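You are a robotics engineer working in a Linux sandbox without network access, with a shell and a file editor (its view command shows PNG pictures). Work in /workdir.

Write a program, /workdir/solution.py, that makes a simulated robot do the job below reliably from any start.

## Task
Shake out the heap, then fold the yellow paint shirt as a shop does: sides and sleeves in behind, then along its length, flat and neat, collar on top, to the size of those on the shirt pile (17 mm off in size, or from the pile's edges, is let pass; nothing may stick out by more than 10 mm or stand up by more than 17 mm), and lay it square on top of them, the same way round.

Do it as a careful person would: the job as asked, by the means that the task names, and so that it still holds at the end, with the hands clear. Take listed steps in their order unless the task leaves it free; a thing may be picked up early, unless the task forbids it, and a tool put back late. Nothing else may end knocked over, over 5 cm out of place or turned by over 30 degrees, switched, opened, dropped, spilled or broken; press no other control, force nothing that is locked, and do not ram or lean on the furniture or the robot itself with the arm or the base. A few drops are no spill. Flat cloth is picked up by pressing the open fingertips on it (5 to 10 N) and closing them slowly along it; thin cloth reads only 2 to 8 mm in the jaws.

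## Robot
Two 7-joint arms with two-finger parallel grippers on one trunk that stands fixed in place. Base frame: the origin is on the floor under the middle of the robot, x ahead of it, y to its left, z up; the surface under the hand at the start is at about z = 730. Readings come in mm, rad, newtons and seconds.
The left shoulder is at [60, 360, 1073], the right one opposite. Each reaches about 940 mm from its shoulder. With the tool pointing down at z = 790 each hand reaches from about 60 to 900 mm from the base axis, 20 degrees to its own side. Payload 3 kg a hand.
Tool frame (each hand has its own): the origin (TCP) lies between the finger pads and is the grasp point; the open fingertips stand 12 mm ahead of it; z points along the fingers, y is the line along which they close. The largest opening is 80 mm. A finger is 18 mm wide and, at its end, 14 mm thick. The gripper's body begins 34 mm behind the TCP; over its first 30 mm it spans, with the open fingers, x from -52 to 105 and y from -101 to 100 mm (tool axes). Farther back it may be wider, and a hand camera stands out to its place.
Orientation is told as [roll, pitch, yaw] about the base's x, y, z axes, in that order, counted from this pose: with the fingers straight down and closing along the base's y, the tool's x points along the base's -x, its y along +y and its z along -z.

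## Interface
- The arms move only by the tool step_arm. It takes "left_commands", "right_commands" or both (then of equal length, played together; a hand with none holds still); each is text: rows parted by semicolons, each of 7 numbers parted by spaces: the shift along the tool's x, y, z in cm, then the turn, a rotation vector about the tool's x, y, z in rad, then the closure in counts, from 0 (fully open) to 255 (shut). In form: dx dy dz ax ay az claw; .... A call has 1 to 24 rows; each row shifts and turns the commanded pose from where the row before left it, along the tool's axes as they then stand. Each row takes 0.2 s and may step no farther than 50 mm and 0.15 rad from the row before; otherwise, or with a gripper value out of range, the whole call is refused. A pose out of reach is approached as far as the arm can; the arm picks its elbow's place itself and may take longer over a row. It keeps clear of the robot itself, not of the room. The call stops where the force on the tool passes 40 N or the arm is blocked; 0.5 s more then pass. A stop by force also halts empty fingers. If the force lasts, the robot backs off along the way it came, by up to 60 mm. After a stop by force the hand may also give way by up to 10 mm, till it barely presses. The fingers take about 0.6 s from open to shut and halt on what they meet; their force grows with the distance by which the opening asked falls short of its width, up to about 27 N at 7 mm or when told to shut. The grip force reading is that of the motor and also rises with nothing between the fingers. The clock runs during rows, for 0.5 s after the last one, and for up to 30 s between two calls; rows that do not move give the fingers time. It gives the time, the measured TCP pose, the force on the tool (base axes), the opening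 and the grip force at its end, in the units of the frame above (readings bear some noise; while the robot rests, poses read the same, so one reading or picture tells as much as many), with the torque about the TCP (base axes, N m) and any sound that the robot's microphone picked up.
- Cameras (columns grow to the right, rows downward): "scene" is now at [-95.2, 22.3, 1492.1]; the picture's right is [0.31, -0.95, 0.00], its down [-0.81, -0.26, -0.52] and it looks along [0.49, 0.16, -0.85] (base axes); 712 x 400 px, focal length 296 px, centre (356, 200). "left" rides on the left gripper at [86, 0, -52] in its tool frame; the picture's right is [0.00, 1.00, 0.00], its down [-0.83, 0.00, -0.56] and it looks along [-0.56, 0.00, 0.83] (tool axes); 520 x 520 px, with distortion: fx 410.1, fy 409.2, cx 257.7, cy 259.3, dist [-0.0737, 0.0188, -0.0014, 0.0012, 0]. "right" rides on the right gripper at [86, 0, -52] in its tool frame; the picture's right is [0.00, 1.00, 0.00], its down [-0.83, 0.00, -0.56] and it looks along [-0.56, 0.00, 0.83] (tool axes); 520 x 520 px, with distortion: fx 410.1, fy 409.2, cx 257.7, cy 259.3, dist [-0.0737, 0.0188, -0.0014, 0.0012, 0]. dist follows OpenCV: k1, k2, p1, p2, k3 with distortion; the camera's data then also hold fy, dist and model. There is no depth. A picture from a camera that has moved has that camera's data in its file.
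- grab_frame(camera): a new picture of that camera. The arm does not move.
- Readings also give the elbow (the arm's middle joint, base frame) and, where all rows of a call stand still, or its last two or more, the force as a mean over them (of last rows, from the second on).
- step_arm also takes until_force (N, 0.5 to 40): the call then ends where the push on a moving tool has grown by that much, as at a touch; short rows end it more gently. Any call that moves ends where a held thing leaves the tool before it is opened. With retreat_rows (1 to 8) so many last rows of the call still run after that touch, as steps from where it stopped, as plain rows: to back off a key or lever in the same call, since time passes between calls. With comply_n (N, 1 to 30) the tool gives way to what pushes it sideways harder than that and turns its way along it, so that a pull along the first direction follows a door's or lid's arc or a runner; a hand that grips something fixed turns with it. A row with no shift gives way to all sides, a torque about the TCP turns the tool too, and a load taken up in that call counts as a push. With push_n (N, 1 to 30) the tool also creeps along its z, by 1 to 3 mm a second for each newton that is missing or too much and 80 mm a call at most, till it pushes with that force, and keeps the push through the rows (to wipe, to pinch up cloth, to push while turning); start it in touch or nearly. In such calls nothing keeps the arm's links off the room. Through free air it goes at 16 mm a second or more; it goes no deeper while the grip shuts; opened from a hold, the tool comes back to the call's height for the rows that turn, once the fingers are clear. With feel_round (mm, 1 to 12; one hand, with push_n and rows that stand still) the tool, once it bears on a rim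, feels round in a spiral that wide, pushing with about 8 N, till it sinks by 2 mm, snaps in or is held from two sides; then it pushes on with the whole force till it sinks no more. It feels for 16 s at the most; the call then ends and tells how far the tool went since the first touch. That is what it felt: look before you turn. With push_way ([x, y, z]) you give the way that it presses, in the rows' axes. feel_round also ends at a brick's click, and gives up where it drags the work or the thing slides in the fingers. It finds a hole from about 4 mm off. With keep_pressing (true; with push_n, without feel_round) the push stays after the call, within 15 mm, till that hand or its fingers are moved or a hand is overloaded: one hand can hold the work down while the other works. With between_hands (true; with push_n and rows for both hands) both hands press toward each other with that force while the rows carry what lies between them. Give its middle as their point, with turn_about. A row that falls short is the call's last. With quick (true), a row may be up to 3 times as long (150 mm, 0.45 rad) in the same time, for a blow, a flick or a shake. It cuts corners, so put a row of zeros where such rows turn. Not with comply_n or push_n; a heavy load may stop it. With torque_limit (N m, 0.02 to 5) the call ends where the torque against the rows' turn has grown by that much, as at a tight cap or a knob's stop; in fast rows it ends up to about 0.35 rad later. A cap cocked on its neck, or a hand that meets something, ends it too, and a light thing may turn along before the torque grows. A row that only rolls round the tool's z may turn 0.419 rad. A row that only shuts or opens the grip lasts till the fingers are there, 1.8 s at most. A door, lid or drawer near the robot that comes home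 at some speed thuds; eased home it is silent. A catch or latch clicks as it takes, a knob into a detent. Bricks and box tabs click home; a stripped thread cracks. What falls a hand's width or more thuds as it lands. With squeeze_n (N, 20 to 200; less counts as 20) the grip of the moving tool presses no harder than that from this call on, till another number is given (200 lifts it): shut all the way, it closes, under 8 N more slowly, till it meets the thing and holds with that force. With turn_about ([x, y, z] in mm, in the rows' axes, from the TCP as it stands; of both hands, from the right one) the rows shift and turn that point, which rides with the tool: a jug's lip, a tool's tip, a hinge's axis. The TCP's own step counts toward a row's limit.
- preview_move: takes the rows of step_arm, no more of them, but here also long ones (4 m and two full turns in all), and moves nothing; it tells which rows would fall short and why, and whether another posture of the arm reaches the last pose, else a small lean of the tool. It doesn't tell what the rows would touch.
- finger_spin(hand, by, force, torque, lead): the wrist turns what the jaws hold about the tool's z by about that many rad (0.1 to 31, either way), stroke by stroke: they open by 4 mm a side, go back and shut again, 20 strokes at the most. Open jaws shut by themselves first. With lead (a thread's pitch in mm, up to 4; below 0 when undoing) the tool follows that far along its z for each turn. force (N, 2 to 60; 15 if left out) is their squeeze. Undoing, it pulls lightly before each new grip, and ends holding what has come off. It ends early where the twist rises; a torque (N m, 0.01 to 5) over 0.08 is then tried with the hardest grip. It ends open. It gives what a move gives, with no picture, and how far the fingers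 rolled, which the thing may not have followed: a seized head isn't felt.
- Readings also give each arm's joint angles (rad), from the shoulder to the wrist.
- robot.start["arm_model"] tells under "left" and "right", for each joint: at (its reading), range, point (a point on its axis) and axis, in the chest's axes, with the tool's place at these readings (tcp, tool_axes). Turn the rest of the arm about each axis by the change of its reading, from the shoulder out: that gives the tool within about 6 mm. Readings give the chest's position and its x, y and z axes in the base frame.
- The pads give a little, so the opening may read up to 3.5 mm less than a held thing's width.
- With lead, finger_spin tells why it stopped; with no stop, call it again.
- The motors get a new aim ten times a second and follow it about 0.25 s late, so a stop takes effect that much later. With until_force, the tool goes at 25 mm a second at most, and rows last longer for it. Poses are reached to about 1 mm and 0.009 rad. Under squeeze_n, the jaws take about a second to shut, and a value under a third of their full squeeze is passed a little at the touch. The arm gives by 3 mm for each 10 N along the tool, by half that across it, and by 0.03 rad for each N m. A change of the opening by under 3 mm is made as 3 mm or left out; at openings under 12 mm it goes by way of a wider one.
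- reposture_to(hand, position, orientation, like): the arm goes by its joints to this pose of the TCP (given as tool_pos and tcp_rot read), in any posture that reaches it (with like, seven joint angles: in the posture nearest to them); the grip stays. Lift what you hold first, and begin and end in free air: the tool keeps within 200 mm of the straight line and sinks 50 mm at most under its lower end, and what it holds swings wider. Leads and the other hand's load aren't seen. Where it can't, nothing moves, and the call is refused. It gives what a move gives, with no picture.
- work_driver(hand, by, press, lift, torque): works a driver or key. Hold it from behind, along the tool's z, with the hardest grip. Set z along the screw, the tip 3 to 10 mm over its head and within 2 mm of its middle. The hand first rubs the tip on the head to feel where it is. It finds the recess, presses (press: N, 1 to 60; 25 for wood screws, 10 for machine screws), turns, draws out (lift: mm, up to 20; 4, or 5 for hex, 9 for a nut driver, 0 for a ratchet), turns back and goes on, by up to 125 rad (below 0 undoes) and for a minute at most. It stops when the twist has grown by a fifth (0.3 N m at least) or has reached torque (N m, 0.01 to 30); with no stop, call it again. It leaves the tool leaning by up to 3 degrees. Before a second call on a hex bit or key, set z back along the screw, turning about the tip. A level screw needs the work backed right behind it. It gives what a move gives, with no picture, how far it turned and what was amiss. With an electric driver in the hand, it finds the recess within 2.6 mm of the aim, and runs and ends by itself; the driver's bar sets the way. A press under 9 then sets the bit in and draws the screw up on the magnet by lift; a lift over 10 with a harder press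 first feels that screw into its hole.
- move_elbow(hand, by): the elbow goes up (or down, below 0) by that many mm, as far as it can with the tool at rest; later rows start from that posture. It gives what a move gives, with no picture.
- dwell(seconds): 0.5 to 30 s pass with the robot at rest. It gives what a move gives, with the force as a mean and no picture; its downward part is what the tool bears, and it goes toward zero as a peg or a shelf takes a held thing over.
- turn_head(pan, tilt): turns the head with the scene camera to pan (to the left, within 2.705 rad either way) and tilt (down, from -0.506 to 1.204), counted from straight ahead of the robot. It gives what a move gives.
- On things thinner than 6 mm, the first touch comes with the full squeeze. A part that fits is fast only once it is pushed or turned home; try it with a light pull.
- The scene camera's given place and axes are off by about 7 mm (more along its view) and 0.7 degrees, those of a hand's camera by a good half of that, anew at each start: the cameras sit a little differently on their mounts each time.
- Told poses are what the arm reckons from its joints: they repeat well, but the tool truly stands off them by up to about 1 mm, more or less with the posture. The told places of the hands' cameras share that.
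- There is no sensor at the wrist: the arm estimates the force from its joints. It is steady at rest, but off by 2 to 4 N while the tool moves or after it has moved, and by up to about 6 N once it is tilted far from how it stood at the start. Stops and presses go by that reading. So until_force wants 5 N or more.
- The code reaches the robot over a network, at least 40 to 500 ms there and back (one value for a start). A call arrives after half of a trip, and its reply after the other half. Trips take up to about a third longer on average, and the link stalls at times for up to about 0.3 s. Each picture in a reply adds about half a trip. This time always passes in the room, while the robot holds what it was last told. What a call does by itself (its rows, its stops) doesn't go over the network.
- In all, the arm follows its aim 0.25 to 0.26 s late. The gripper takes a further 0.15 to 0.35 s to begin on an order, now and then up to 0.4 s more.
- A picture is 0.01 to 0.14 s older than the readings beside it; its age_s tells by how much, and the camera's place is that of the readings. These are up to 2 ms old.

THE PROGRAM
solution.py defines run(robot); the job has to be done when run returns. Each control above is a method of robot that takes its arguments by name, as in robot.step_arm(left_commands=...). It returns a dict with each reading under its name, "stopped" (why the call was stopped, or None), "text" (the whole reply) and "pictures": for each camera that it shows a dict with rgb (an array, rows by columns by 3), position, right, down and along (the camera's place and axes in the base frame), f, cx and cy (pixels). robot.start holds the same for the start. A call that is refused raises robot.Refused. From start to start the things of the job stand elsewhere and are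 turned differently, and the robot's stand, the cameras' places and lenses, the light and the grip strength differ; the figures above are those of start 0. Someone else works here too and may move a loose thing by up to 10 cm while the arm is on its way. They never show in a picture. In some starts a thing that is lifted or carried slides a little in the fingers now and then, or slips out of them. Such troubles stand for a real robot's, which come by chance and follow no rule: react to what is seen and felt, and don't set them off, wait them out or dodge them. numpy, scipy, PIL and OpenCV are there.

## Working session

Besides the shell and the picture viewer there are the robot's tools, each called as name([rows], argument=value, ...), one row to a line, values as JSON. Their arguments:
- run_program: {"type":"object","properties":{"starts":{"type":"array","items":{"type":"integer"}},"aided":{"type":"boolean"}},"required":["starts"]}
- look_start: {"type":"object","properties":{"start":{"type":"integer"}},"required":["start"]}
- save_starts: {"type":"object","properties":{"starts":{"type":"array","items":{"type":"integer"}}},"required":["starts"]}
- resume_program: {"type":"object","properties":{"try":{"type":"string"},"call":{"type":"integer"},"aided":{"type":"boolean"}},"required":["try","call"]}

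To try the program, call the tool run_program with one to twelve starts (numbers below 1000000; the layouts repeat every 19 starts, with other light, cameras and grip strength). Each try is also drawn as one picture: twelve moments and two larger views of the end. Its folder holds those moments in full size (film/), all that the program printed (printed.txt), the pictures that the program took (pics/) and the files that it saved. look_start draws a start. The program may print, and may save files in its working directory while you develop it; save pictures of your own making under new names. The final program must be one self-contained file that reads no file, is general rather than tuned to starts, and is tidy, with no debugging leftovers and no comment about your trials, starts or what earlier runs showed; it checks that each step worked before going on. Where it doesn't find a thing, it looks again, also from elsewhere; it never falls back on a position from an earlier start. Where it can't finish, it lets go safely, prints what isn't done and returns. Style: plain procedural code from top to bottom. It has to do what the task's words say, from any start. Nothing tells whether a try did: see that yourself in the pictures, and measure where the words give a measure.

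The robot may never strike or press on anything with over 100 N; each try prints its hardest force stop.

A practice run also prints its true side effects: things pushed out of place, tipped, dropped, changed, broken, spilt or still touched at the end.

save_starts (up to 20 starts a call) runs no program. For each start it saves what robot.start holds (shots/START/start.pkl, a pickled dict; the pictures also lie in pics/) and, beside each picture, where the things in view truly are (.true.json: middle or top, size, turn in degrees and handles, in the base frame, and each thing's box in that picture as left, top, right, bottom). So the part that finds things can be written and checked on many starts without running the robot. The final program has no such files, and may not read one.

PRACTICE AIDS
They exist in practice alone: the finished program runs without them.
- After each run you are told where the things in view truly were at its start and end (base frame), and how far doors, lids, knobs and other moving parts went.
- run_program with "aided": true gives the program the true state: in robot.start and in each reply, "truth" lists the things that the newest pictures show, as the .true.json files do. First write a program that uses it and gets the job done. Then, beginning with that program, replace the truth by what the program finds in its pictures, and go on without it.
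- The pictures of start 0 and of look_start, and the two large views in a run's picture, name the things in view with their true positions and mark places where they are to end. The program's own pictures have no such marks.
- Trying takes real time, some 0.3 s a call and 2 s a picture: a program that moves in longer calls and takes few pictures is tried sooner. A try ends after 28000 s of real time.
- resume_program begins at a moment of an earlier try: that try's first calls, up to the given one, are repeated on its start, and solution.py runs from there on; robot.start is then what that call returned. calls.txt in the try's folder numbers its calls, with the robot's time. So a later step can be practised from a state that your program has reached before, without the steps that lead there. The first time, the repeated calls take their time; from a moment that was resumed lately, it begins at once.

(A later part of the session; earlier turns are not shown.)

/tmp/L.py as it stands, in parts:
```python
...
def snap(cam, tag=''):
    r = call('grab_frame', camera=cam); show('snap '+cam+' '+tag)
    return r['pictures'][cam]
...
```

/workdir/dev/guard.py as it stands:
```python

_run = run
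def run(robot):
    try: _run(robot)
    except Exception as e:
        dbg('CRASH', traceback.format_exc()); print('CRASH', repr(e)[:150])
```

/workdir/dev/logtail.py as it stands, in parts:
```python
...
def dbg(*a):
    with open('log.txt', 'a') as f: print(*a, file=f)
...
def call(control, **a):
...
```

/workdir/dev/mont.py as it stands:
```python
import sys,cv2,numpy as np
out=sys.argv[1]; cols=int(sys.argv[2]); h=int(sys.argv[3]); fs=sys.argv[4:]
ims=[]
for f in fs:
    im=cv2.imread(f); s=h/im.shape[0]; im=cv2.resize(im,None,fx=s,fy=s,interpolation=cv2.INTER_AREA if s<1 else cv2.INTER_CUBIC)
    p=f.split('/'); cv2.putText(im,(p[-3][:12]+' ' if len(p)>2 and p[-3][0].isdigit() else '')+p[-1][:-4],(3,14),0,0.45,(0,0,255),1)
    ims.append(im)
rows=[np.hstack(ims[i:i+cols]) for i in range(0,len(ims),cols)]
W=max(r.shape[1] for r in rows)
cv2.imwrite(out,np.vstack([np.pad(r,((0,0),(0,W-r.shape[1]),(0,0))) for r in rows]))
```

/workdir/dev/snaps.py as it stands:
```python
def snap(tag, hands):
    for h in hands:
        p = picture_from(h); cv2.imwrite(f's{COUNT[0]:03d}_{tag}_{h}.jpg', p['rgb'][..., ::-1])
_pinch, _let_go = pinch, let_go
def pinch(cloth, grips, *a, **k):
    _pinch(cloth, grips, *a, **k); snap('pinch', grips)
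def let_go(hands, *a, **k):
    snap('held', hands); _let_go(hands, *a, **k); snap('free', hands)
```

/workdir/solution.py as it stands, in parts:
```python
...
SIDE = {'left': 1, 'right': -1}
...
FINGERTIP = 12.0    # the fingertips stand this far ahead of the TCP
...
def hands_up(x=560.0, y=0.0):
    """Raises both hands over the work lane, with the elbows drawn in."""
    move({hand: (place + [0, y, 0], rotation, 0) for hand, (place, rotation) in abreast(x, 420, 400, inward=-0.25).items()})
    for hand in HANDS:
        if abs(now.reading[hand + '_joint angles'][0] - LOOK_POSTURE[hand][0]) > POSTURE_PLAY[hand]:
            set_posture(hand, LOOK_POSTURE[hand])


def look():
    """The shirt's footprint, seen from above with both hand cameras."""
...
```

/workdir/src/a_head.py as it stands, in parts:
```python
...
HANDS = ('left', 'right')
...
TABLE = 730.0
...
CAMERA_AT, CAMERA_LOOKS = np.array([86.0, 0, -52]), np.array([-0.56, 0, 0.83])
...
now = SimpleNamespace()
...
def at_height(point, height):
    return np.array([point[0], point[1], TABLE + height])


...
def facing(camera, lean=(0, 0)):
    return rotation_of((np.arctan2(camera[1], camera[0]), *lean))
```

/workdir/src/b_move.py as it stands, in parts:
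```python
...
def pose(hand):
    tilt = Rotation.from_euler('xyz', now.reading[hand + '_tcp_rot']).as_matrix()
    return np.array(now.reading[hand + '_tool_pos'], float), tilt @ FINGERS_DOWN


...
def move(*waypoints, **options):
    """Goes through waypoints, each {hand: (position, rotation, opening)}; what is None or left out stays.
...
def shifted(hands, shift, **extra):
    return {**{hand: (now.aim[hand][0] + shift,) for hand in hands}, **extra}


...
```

View /tmp/a.png

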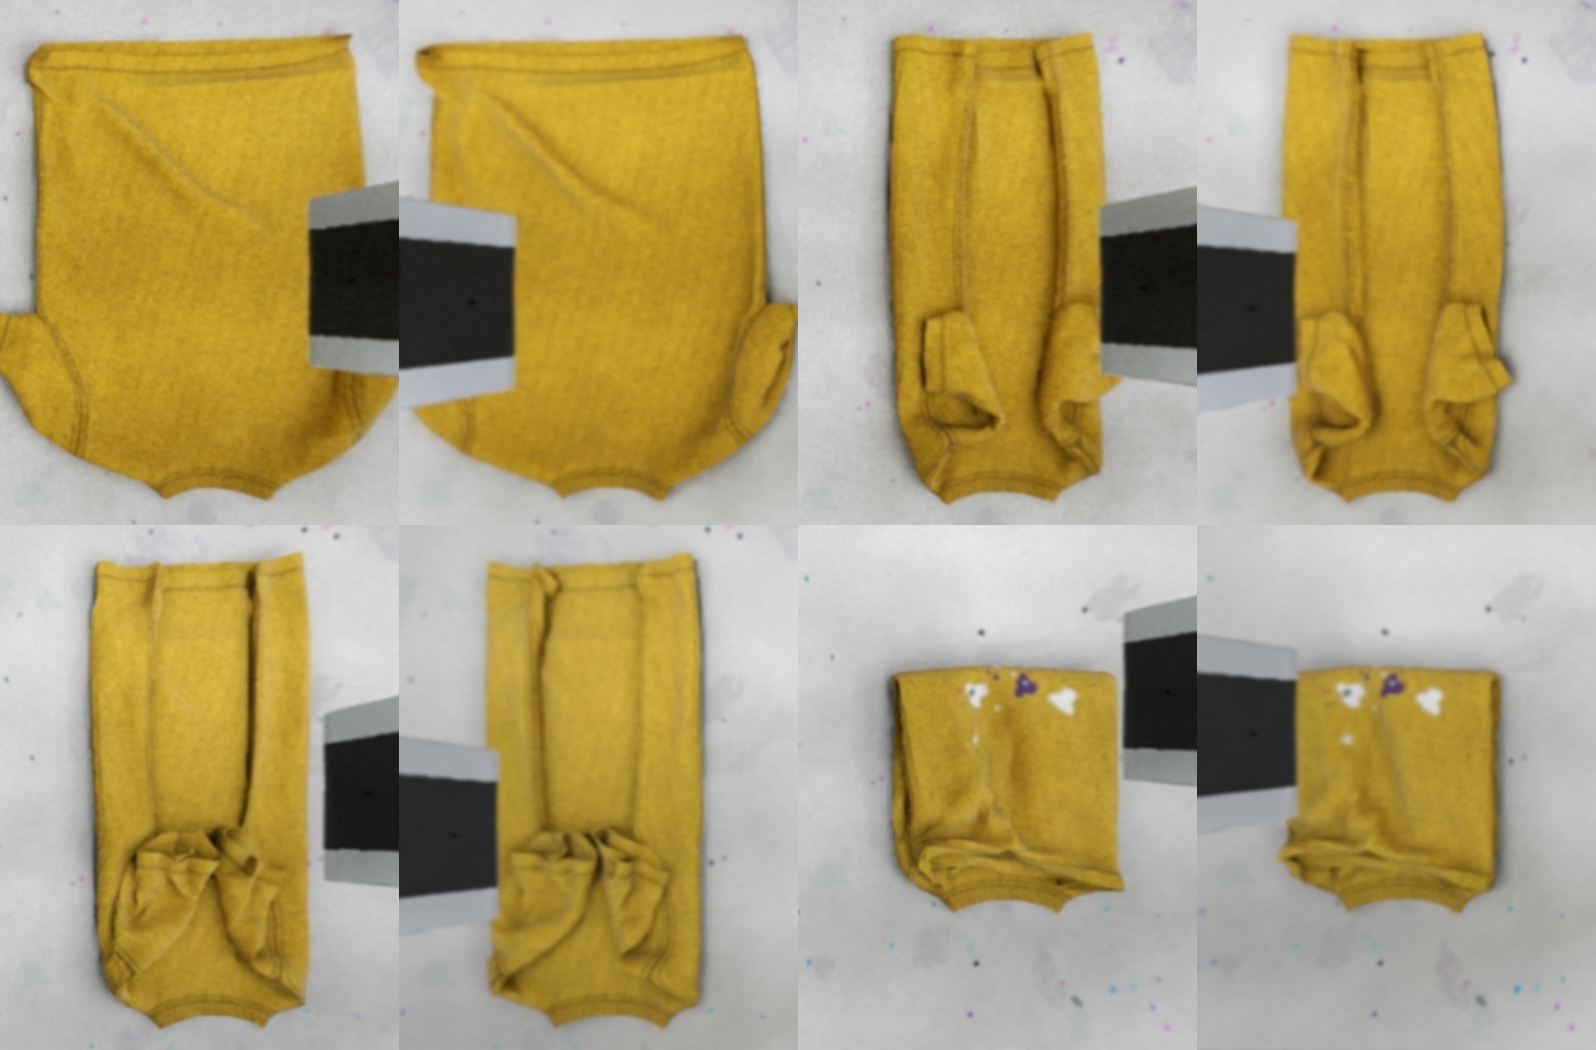

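```bash
cd /workdir; cat > dev/mkres.py <<'E'
"""prints dev code that restores the calibration and pile of earlier tries; keyed by the joint readings at resume"""
import sys,pickle,glob,numpy as np
ns={}
exec(''.join(open(f).read() for f in sorted(glob.glob('/workdir/src/[a-e]_*.py'))),ns)
out={}
for d in sys.argv[1:]:
    pics,truth,mid,z=pickle.load(open(f'/workdir/runs/{d}/01_look.pkl','rb')); cams={}
    for h,p in zip(('left','right'),pics):
        t,R=p['tool']; cams[h]=[np.round(R.T@(p['position']-t),2).tolist()]+[np.round(R.T@p[k],5).tolist() for k in ('right','down','along')]
    ns['survey'](ns['map_cloth'](pics,mid,z))
    pp=pickle.load(open(sorted(glob.glob(f'/workdir/runs/{d}/*_pile.pkl'))[0],'rb')); pile=ns['read_pile'](pp[0],pp[2])
    tray=[t for t in pp[1] if 'purple' in t['name']][0]
    out[d]=dict(cams=cams,front=float(ns['now'].front),lane=ns['now'].lane,pile={k:np.asarray(v).tolist() for k,v in vars(pile).items()})
print('SAVED =',out)
print('''
def picture_from(camera, reply=None):
    picture = (reply or call('grab_frame', camera=camera))['pictures'][camera]
    if camera not in HANDS: return picture
    t, R = pose(camera); c = np.array(now.cams[camera]) @ R.T
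    return {**picture, 'tool': (t, R), 'opening': now.reading[camera + '_width'], 'position': t + c[0], 'right': c[1], 'down': c[2], 'along': c[3]}
def resumed(robot, name):
    s = SAVED[name]; now.robot, now.reading, now.cams, now.lane, now.front = robot, robot.start, s['cams'], s['lane'], s['front']
    now.aim = {hand: pose(hand) for hand in HANDS}
    now.opening = {h: (0 if robot.start[h + '_width'] < 9 else robot.start[h + '_width']) for h in HANDS}
    dbg('RESUMED', name, robot.start['time_s'], time.ctime())
    return SimpleNamespace(**{k: np.array(v) if isinstance(v, list) else v for k, v in s['pile'].items()})
def state(tag):
    for th in now.reading.get('truth', []):
        if 'yellow' in th['name']: dbg('STATE', tag, *[f'{k}={np.array(v).astype(int).tolist() if k != "lies_open" else v}' for k, v in th.items() if k in ('top_z', 'centre', 'own_corners', 'lies_open', 'neck')])
def graze(tag, hand, target, way, far=230, height=95):
    """a low view of target, looking along way"""
    way = np.array(way, float); R = facing(-way, 0.55 * way)
    cam = at_height(np.array(target) - far * way, height + 45)
    move({hand: (at_height(now.aim[hand][0], max(150, now.aim[hand][0][2] - TABLE)),)}, {hand: (cam - R @ CAMERA_AT + [0, 0, 60], R, 80)}, {hand: (cam - R @ CAMERA_AT,)})
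    snap(tag, [hand]); move(shifted([hand], np.array([0, 0, 100])))
''')
E
python dev/mkres.py 008_start25 008_start30 008_start31 > dev/res8.py; head -c 900 dev/res8.py; echo; sed -n '120,126p' runs/008_start25/calls.txt; grep -E "^\[(12[2-4]|6[4-6])\]" runs/008_start25/log.txt runs/008_start30/log.txt | cut -c1-120
```

```text
SAVED = {'008_start25': {'cams': {'left': [[89.76, -4.98, -54.23], [-0.00062, 1.0, -0.00344], [-0.82714, -0.00238, -0.56195], [-0.56196, 0.00256, 0.82713]], 'right': [[90.14, -1.17, -54.08], [-0.00063, 1.00001, 7e-05], [-0.82324, -0.00047, -0.56774], [-0.56764, -0.00042, 0.82325]]}, 'front': 250.0, 'lane': -60.0, 'pile': {'middle': [729.6893310546875, -508.1351013183594], 'axis': [0.9863939237544378, 0.16439898777159279], 'length': 220.62344360351562, 'width': 180.0168914794922, 'height': 35.0}}, '008_start30': {'cams': {'left': [[87.98, -1.12, -55.71], [-0.00148, 1.0, 3e-05], [-0.82778, -0.00117, -0.56104], [-0.56103, -0.00084, 0.82779]], 'right': [[88.96, -2.63, -50.96], [0.00759, 0.99993, -0.00963], [-0.82859, 0.00087, -0.5598], [-0.55975, 0.0123, 0.82854]]}, 'front': 199.0, 'lane': 10.0, 'pile': {'middle': [632.10205078125, -425.85589599609375], 'axis': [0.9444967940796583, 0.3285206
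120 201.8 s step_arm
121 203.7 s reposture_to
122 206.0 s reposture_to
123 206.4 s grab_frame
124 207.1 s grab_frame
125 209.3 s step_arm
126 212.8 s step_arm
runs/008_start25/log.txt:[64] t=113.2 real=1465 grab_frame left spread_out>look>picture_from
runs/008_start25/log.txt:[65] t=113.2 real=1467 grab_frame right spread_out>look>picture_from
runs/008_start25/log.txt:[66] t=120.5 real=1475 step_arm  fold_side>pinch>pinch
runs/008_start25/log.txt:[122] t=206.0 real=2137 reposture_to  look>hands_up>set_posture
runs/008_start25/log.txt:[123] t=206.0 real=2139 grab_frame left fold_length>look>picture_from
runs/008_start25/log.txt:[124] t=206.0 real=2141 grab_frame right fold_length>look>picture_from
runs/008_start30/log.txt:[64] t=84.9 real=1206 step_arm  spread_out>look>hands_up
runs/008_start30/log.txt:[65] t=84.9 real=1208 grab_frame left spread_out>look>picture_from
runs/008_start30/log.txt:[66] t=84.9 real=1210 grab_frame right spread_out>look>picture_from
runs/008_start30/log.txt:[122] t=157.3 real=1902 grab_frame right fold_length>look>picture_from
runs/008_start30/log.txt:[123] t=159.4 real=1905 step_arm  _run_code>stack
runs/008_start30/log.txt:[124] t=161.8 real=1909 step_arm  stack>pinch>pinch
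```

```bash
cd /workdir; cat > dev/x1.py <<'E'
def tips(point, height, R, opening=0):
    return at_height(point, height + FINGERTIP * -R[2, 2] + 9 * abs(R[2, 0])), R, opening
def both(y, x, height, opening=0, cy=0, step=45):
    return {'step': step, **{h: tips((x, cy + s * y), height, facing((0, s), (0, -s * 0.2 if y < 100 else 0)), opening) for h, s in SIDE.items()}}
def run(robot):
    if robot.start['time_s'] < 40:
        dbg('CHEAP', time.ctime()); return
    resumed(robot, '008_start30')
    graze('g0', 'right', (770, -60), (0, 1), height=50); state('begin'); hands_up()
    move(both(135, 770, 60, cy=20), both(135, 770, 0, cy=20, step=15)); state('pressed'); snap('pat', HANDS)
    move(both(135, 770, 80, cy=20)); state('after pat'); snap('patted', HANDS)
    move(both(72, 765, 50, cy=20), both(72, 765, 1.5, cy=20, step=15)); state('down')
    move(both(99, 765, 1.5, cy=20, step=10), both(190, 765, 1.5, cy=20, step=12)); state('stroked')
    move(both(190, 765, 80, cy=20)); look(); state('hem stroke')
    graze('g1', 'right', (770, -60), (0, 1), height=50); hands_up()
    move(both(110, 465, 60, cy=10), both(110, 465, 2.5, cy=10, step=15)); state('down')
    move(both(270, 500, 2.5, cy=10, step=12)); state('stroked')
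    move(both(270, 500, 80, cy=10)); look(); state('sleeve stroke')
    dbg('END', time.ctime())
E
cat src/[a-e]_*.py dev/res8.py dev/logtail.py dev/snaps.py dev/x1.py dev/guard.py > solution.py; python -c "import solution"
```

```text
(no output)
```

resume_program(try="008_start30", call=66, aided=true)

```text
start 30: the program ran to its end; ended at 125 s after 27 calls; force stops 0; side effects: none; picture: runs/010_start30/film.png
truly, at the start (base frame, mm): yellow paint shirt middle [391.0, 127.0, 762.0], its own corners (two of the hem, then the upper outer ends) [[312.0, 123.0, 731.0], [384.0, 132.0, 731.0], [440.0, 29.0, 731.0], [336.0, 204.0, 731.0]], the middle of its top edge [475.0, 105.0, 735.0], 20% lying open
truly, at the end (base frame, mm): yellow paint shirt middle [566.0, -83.0, 734.0], its own corners (two of the hem, then the upper outer ends) [[755.0, 97.0, 743.0], [782.0, -195.0, 751.0], [510.0, -308.0, 731.0], [469.0, 124.0, 731.0]], the middle of its top edge [379.0, -103.0, 732.0], 92% lying open
```

resume_program(try="009_start18", call=4, aided=true)

```text
start 18: the program ran to its end; ended at 8 s after 0 calls; force stops 0; side effects: none; picture: runs/011_start18/film.png
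truly, at the start (base frame, mm): yellow paint shirt middle [441.0, 127.0, 762.0], its own corners (two of the hem, then the upper outer ends) [[362.0, 123.0, 731.0], [434.0, 132.0, 731.0], [490.0, 29.0, 731.0], [386.0, 204.0, 731.0]], the middle of its top edge [525.0, 105.0, 735.0], 20% lying open; laundry tray middle [721.0, 492.0, 755.0], turned 4.0 degrees
truly, at the end (base frame, mm): yellow paint shirt middle [441.0, 127.0, 762.0], its own corners (two of the hem, then the upper outer ends) [[362.0, 123.0, 731.0], [434.0, 132.0, 731.0], [490.0, 29.0, 731.0], [386.0, 204.0, 731.0]], the middle of its top edge [525.0, 105.0, 735.0], 20% lying open
```

```bash
cd /workdir; ls -d runs/01*; grep -hE "CHEAP|RESUMED|END|STATE|     !|CRASH" runs/01[01]*/log.txt | cut -c1-200
```

```text
runs/010_start30
runs/011_start18
RESUMED 008_start30 85.2 Sun Dec 27 14:49:06 2026
STATE begin centre=[566, 17, 735] top_z=758 own_corners=[[775, 175, 755], [758, -131, 755], [481, -206, 731], [499, 196, 736]] lies_open=0.9 neck=[367, 16, 732]
STATE pressed centre=[567, 16, 735] top_z=758 own_corners=[[773, 175, 736], [764, -133, 734], [481, -206, 731], [499, 196, 736]] lies_open=0.92 neck=[367, 16, 732]
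STATE after pat centre=[566, 16, 735] top_z=758 own_corners=[[777, 175, 746], [759, -133, 745], [481, -206, 731], [499, 196, 736]] lies_open=0.92 neck=[367, 16, 732]
STATE down centre=[567, 16, 735] top_z=758 own_corners=[[776, 175, 746], [754, -133, 745], [481, -206, 731], [499, 196, 736]] lies_open=0.92 neck=[367, 16, 732]
STATE stroked centre=[575, -3, 735] top_z=760 own_corners=[[800, 132, 744], [750, -182, 738], [480, -207, 731], [520, 190, 735]] lies_open=0.92 neck=[375, 16, 732]
STATE hem stroke centre=[576, -3, 735] top_z=760 own_corners=[[807, 129, 743], [764, -169, 751], [480, -207, 731], [521, 190, 735]] lies_open=0.95 neck=[375, 16, 732]
STATE down centre=[576, -3, 734] top_z=760 own_corners=[[807, 129, 743], [764, -169, 751], [480, -207, 731], [521, 190, 735]] lies_open=0.94 neck=[375, 16, 732]
STATE stroked centre=[566, -83, 735] top_z=760 own_corners=[[755, 97, 743], [783, -195, 751], [509, -305, 731], [469, 124, 731]] lies_open=0.91 neck=[381, -104, 732]
STATE sleeve stroke centre=[566, -83, 734] top_z=760 own_corners=[[755, 97, 743], [782, -195, 751], [510, -308, 731], [469, 124, 731]] lies_open=0.92 neck=[379, -103, 732]
END Sun Dec 27 14:50:39 2026
CHEAP Sun Dec 27 14:51:33 2026
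```

```bash
cd /workdir; python dev/looks.py /tmp/b.png 010 0.9 0 30; python dev/mont.py /tmp/a.png 4 400 runs/010_start30/s*g0* runs/010_start30/s*patted* runs/010_start30/s*g1* /tmp/b.png; grep -A2 "step_arm" runs/010_start30/log.txt | grep -E "^     [lr]" | awk '{print}' | cut -c1-100 | sed -n '6,30p'
```

```text
     r [770.0, -115.3, 745.7] aim [ 770. -115.  742.] F [-0.4, -0.9, 9.0] w 0.0 q [ 0.2  1.1  0.2  1
     l [769.9, 156.7, 821.2] aim [770. 155. 822.] F [0.9, 0.2, -0.9] w 0.0 q [ 0.   1.   0.4  1.3 -0
     r [769.2, -115.3, 821.1] aim [ 770. -115.  822.] F [1.4, -1.0, 0.4] w 0.0 q [ 0.2  1.   0.3  1.
     l [765.6, 93.0, 746.8] aim [765.  92. 745.] F [-0.2, 0.0, 4.1] w 0.0 q [ 0.   1.2  0.5  1.2 -0.
     r [764.1, -51.4, 746.7] aim [765. -52. 745.] F [-0.7, 0.1, 4.8] w 0.0 q [ 0.2  1.2  0.3  1.1 -0
     l [764.6, 211.1, 742.7] aim [765.  210.  743.5] F [0.6, -1.4, -1.3] w 0.0 q [-0.   1.   0.3  1.
     r [764.8, -169.1, 745.9] aim [ 765.  -170.   743.5] F [1.6, 0.3, 2.9] w 0.0 q [ 0.1  1.   0.2  
     l [764.9, 211.0, 820.7] aim [765. 210. 822.] F [1.0, -1.7, -0.5] w 0.0 q [-0.1  0.9  0.4  1.4 -
     r [763.8, -170.2, 820.3] aim [ 765. -170.  822.] F [1.3, 0.2, 0.3] w 0.0 q [ 0.1  0.9  0.3  1.4
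     l [559.9, 209.3, 1149.8] aim [ 560.  210. 1150.] F [0.2, -1.9, -1.2] w 0.0 q [-0.1 -0.1  0.5  1
     r [559.8, -189.3, 1149.8] aim [ 560. -190. 1150.] F [-0.5, -0.9, -0.4] w 0.0 q [ 0.1 -0.   0.3 
     r [770.0, -188.8, 825.7] aim [ 770.  -189.5  825.6] F [-0.1, -0.2, 0.4] w 80.0 q [-0.2  0.9  0.
     r [769.5, -189.5, 925.3] aim [ 770.  -189.3  925.6] F [0.5, -0.1, -0.6] w 80.0 q [-0.2  0.7  0.
     l [560.2, 209.8, 1149.8] aim [ 560.  210. 1150.] F [0.7, -1.6, -0.3] w 0.0 q [-0.1 -0.1  0.5  1
     r [559.8, -189.8, 1150.0] aim [ 560. -190. 1150.] F [-0.3, 1.2, 0.3] w 0.0 q [ 0.1 -0.   0.3  1
     l [465.3, 120.0, 745.0] aim [465.  120.  744.5] F [1.1, -1.3, -0.9] w 0.0 q [ 0.1  0.5  0.3  2.
     r [465.1, -99.3, 745.0] aim [ 465.  -100.   744.5] F [0.7, -1.3, 2.0] w 0.0 q [ 0.3  0.5  0.2  
     l [500.2, 279.5, 744.7] aim [500.  280.  744.5] F [1.1, -0.7, -0.8] w 0.0 q [-0.2  0.5  0.3  2.
     r [500.0, -258.6, 744.7] aim [ 500.  -260.   744.5] F [-0.8, 0.6, 4.1] w 0.0 q [-0.1  0.5  0.2 
     l [500.2, 279.6, 821.9] aim [500. 280. 822.] F [0.9, -0.2, -3.0] w 0.0 q [-0.4  0.3  0.5  2.6 -
     r [500.2, -258.9, 821.2] aim [ 500. -260.  822.] F [1.6, -0.6, 0.5] w 0.0 q [-0.2  0.3  0.4  2.
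     l [559.2, 209.7, 1150.2] aim [ 560.  210. 1150.] F [0.1, -1.5, 0.2] w 0.0 q [-0.3 -0.1  0.7  1.
     r [559.6, -189.8, 1150.1] aim [ 560. -190. 1150.] F [0.0, 0.4, 0.0] w 0.0 q [-0.1 -0.1  0.5  1.Traceback (most recent call last):
  File "/workdir/dev/mont.py", line 6, in <module>
    p=f.split('/'); cv2.putText(im,(p[-3][:12]+' ' if len(p)>2 and p[-3][0].isdigit() else '')+p[-1][:-4],(3,14),0,0.45,(0,0,255),1)
                                                                   ~~~~~^^^
IndexError: string index out of range
```

View /tmp/a.png

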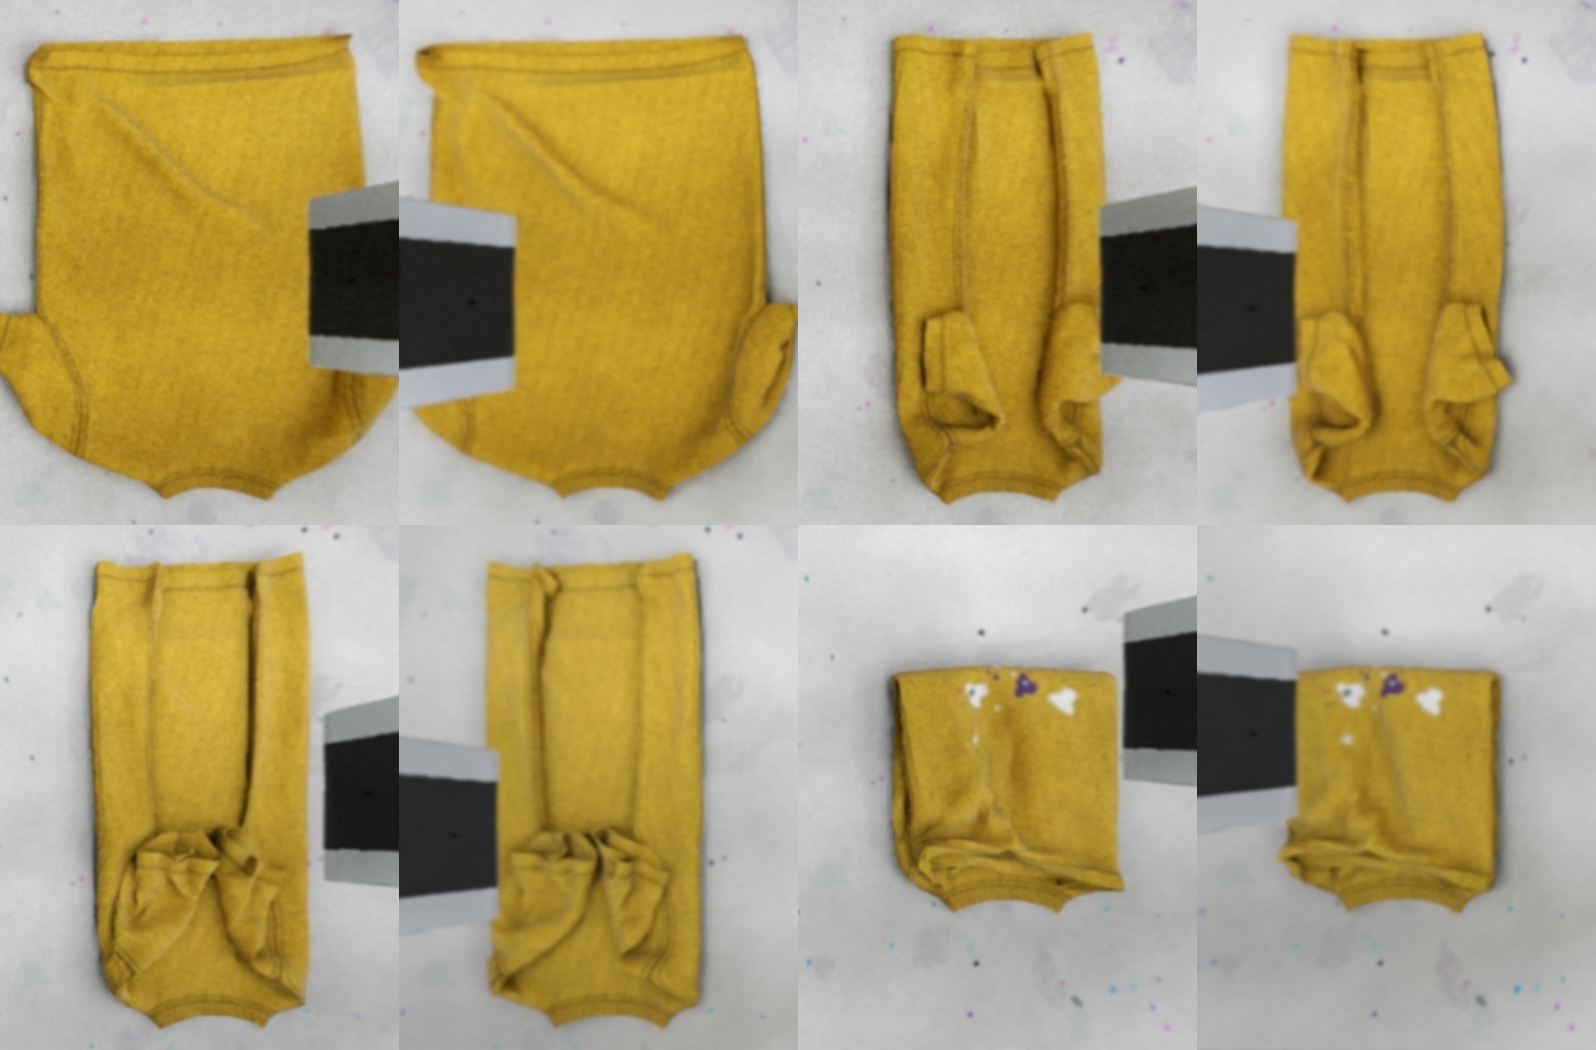

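```bash
cd /workdir; sed -i 's/p\[-3\]\[0\].isdigit()/p[-3][:1].isdigit()/' dev/mont.py; python dev/mont.py /tmp/a.png 4 400 runs/010_start30/s*g0* runs/010_start30/s*patted* runs/010_start30/s*g1* /tmp/b.png
```

```text
(no output)
```

View /tmp/a.png

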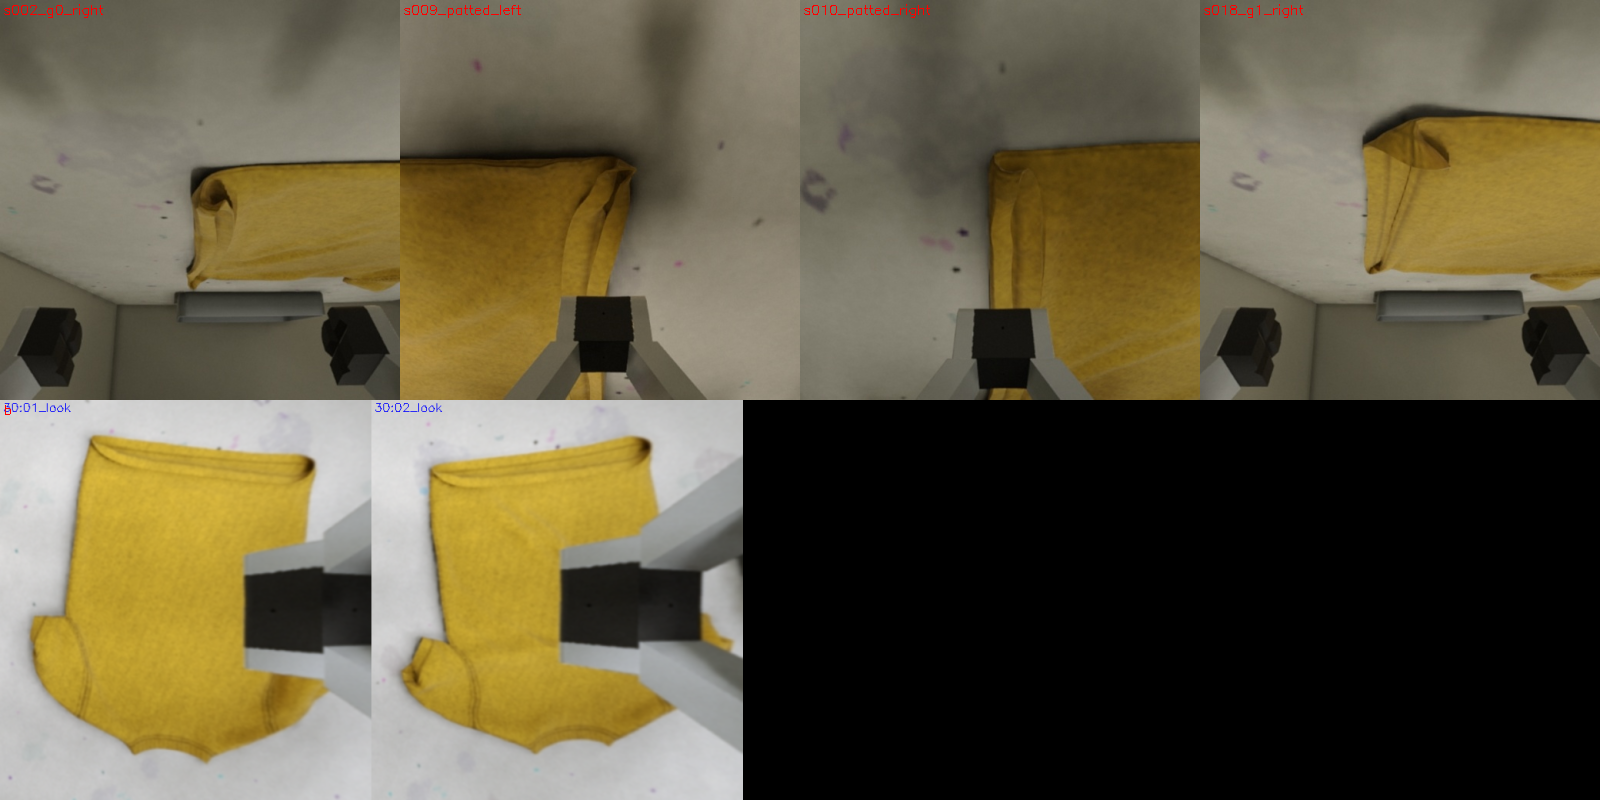

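```bash
cd /workdir && ls && ls src dev && cat src/a_head.py src/b_move.py
```

```text
__pycache__
dev
pics
runs
shots
solution.py
src
start0
dev:
cal0.py
cal1.py
dry.py
e1.py
e2.py
e3.py
e4.py
elb.py
fake.py
guard.py
ids.py
kin0.py
lib0.py
lib1.py
lib2.py
logtail.py
looks.py
mkres.py
mont.py
p1.py
res8.py
snaps.py
synth.py
t.py
v8.py
vis0.py
x1.py

src:
a_head.py
b_move.py
c_see.py
d_look.py
e_job.py
"""Shakes out the yellow shirt, folds it as a shop does and lays it on the shirt pile.

Lengths are in mm and angles in rad, in the base frame. A pose is (position, rotation matrix).
"""
from types import SimpleNamespace

import cv2
import numpy as np
from scipy.optimize import least_squares
from scipy.spatial import cKDTree
from scipy.spatial.transform import Rotation

HANDS = ('left', 'right')
SIDE = {'left': 1, 'right': -1}
SHOULDER = {hand: np.array([60.0, 360.0 * SIDE[hand]]) for hand in HANDS}
FINGERS_DOWN = np.diag([-1.0, 1.0, -1.0])
TABLE = 730.0
FINGERTIP = 12.0    # the fingertips stand this far ahead of the TCP
PLY = 3.0           # thickness of the flat shirt, front and back together

# Half of the shirt's body: (distance from the hem, distance from the middle line).
HEM_CORNER, ARMPIT, SHOULDER_SEAM, COLLAR_TIP = (0, 160), (255, 160), (388, 138), (430, 55)

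CAMERA_AT, CAMERA_LOOKS = np.array([86.0, 0, -52]), np.array([-0.56, 0, 0.83])
LOOK_POSTURE = {'left': (0.0, 0.0, 0.5, 1.82, -0.2, 1.4, -1.0), 'right': (0.12, -0.1, 0.2, 2.0, -0.2, 1.3, -1.2)}
POSTURE_PLAY = {'left': 0.2, 'right': 0.4}
PRESS, GIVE = 8.0, 0.45
WIDE, BITE, SLACK = 40, 34, 12
SHAKE = np.array([(0, 0, 90), (0, 0, 0), (0, 0, 90), (0, 0, 0)])
ROUNDS, FLAT = 5, (5, 14)
ARCH, CLEAR = 0.85, 3
STATIONS, DUCK = (24, 325), 0.32
SIDE_OPENING, SIDE_BITE, SIDE_LOSS, SIDE_SWEEP, SIDE_MISS = 36, 25, 10, 38, 14
HEM_OPENING, HEM_BITE, HEM_LOSS, HEM_SWEEP, HEM_LEAN = 40, 28, 14, 40, 0.25
END_OPENING, END_BITE, END_LOSS, END_SWEEP, END_LEAN, END_CLEAR, OVER = 46, 30, 0, 40, 0.3, 12, 5

now = SimpleNamespace()


class Setback(Exception):
    """A step did not come out as it should."""


# ---------------------------------------------------------------- geometry

def turn(vector):
    return Rotation.from_rotvec(vector).as_matrix()


def unit(vector):
    return np.asarray(vector, float) / np.linalg.norm(vector)


def left_of(direction):
    return np.array([-direction[1], direction[0]])


def distance(a, b):
    return np.linalg.norm(np.subtract(a, b), axis=-1)


def at_height(point, height):
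    return np.array([point[0], point[1], TABLE + height])


def rotation_of(attitude):
    """Fingers down with the camera at a heading, then the fingertips leaned toward x and y."""
    heading, lean_x, lean_y = attitude
    return turn([lean_y, -lean_x, 0]) @ turn([0, 0, heading - np.pi]) @ FINGERS_DOWN


def attitude_of(hand, rotation):
    """The inverse of rotation_of, with the heading counted within the range of this hand's wrist."""
    fingers = rotation[:, 2]
    lean = fingers[:2] / np.sinc(np.arccos(np.clip(-fingers[2], -1, 1)) / np.pi)
    camera = turn([-lean[1], lean[0], 0]) @ rotation[:, 0]
    heading = (SIDE[hand] * np.arctan2(camera[1], camera[0]) + 0.9) % (2 * np.pi) - 0.9
    return np.array([SIDE[hand] * heading, *lean])


def facing(camera, lean=(0, 0)):
    return rotation_of((np.arctan2(camera[1], camera[0]), *lean))


# ---------------------------------------------------------------- moving

def call(control, **arguments):
    reply = getattr(now.robot, control)(**arguments)
    now.reading = {**now.reading, **reply}
    return reply


def pose(hand):
    tilt = Rotation.from_euler('xyz', now.reading[hand + '_tcp_rot']).as_matrix()
    return np.array(now.reading[hand + '_tool_pos'], float), tilt @ FINGERS_DOWN


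def follow_aim(cut_short):
    """Keeps the commanded poses in step with the robot's, which start anew after a stop."""
    for hand in HANDS:
        (aim, aim_turn), (place, place_turn) = now.aim[hand], pose(hand)
        free = place[2] > TABLE + 90 and np.linalg.norm(now.reading[hand + '_force']) < 6
        share = 1.0 if cut_short or distance(aim, place) > 15 else 0.3 if free else 0.0
        slip = Rotation.from_matrix(place_turn @ aim_turn.T).as_rotvec()
        now.aim[hand] = aim + share * (place - aim), turn(share * slip) @ aim_turn


def play(paths, **options):
    """Runs each hand through its list of (position, rotation, opening), one row each."""
    for first in range(0, len(next(iter(paths.values()))), 24):
        commands = {}
        for hand, path in paths.items():
            rows = []
            for place, rotation, opening in path[first:first + 24]:
                aim, aim_turn = now.aim[hand]
                row = *(aim_turn.T @ (place - aim) / 10), *Rotation.from_matrix(aim_turn.T @ rotation).as_rotvec()
                rows.append(' '.join(f'{value:.4f}' for value in row) + f' {round(255 * (1 - opening / 80))}')
                now.aim[hand], now.opening[hand] = (place, rotation), opening
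            commands[hand + '_commands'] = ';'.join(rows)
        reply = call('step_arm', **commands, **options)
        fell_short = 'out of reach' in reply['text']
        follow_aim(fell_short or bool(reply['stopped']))
        if reply['stopped'] and 'as much as was asked' in reply['stopped']:
            return
        if fell_short or reply['stopped']:
            raise Setback(reply['stopped'] or 'a move was out of reach')


def move(*waypoints, **options):
    """Goes through waypoints, each {hand: (position, rotation, opening)}; what is None or left out stays.

    A waypoint's 'step' is its longest row in mm.
    """
    hands = [hand for hand in HANDS if any(hand in waypoint for waypoint in waypoints)]
    last = {hand: (*now.aim[hand], now.opening[hand]) for hand in hands}
    paths = {hand: [] for hand in hands}
    for waypoint in waypoints:
        goal = {hand: [old if new is None else new for old, new in zip(last[hand], (*waypoint.get(hand, ()), None, None, None))]
                for hand in hands}
        swing = {hand: attitude_of(hand, goal[hand][1]) - attitude_of(hand, last[hand][1]) for hand in hands}
        rows = int(max(max(distance(goal[hand][0], last[hand][0]) / waypoint.get('step', 45),
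                           np.linalg.norm(swing[hand]) / 0.125) for hand in hands)) + 1
        for hand in hands:
            place, attitude = last[hand][0], attitude_of(hand, last[hand][1])
            paths[hand] += [(place + (goal[hand][0] - place) * part, rotation_of(attitude + swing[hand] * part), goal[hand][2])
                            for part in np.arange(1, rows + 1) / rows]
        last = goal
    play(paths, **options)


def shifted(hands, shift, **extra):
    return {**{hand: (now.aim[hand][0] + shift,) for hand in hands}, **extra}


def set_opening(hands, opening):
    move({hand: (None, None, opening) for hand in hands})


def abreast(x, height, span, forward=0.0, inward=0.0):
    """Both hands side by side over the work lane, cameras outward."""
    return {hand: (at_height((x, now.lane + side * span / 2), height), facing((0, side), (forward, -side * inward)))
            for hand, side in SIDE.items()}


def reach_lean(hand, point, closing):
    """The lean, at right angles to the closing line, that a hand needs to reach a far point on the table."""
    outward = point - SHOULDER[hand]
    way = left_of(closing) * np.sign(left_of(closing) @ outward)
    return way * np.clip((np.linalg.norm(outward) - 740) / 200, 0, 0.4)


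def set_posture(hand, like):
    """Brings the elbow back to its usual place, with the hand where it is."""
    call('reposture_to', hand=hand, position=list(now.reading[hand + '_tool_pos']),
         orientation=list(now.reading[hand + '_tcp_rot']), like=list(like))
    now.aim[hand] = pose(hand)
```

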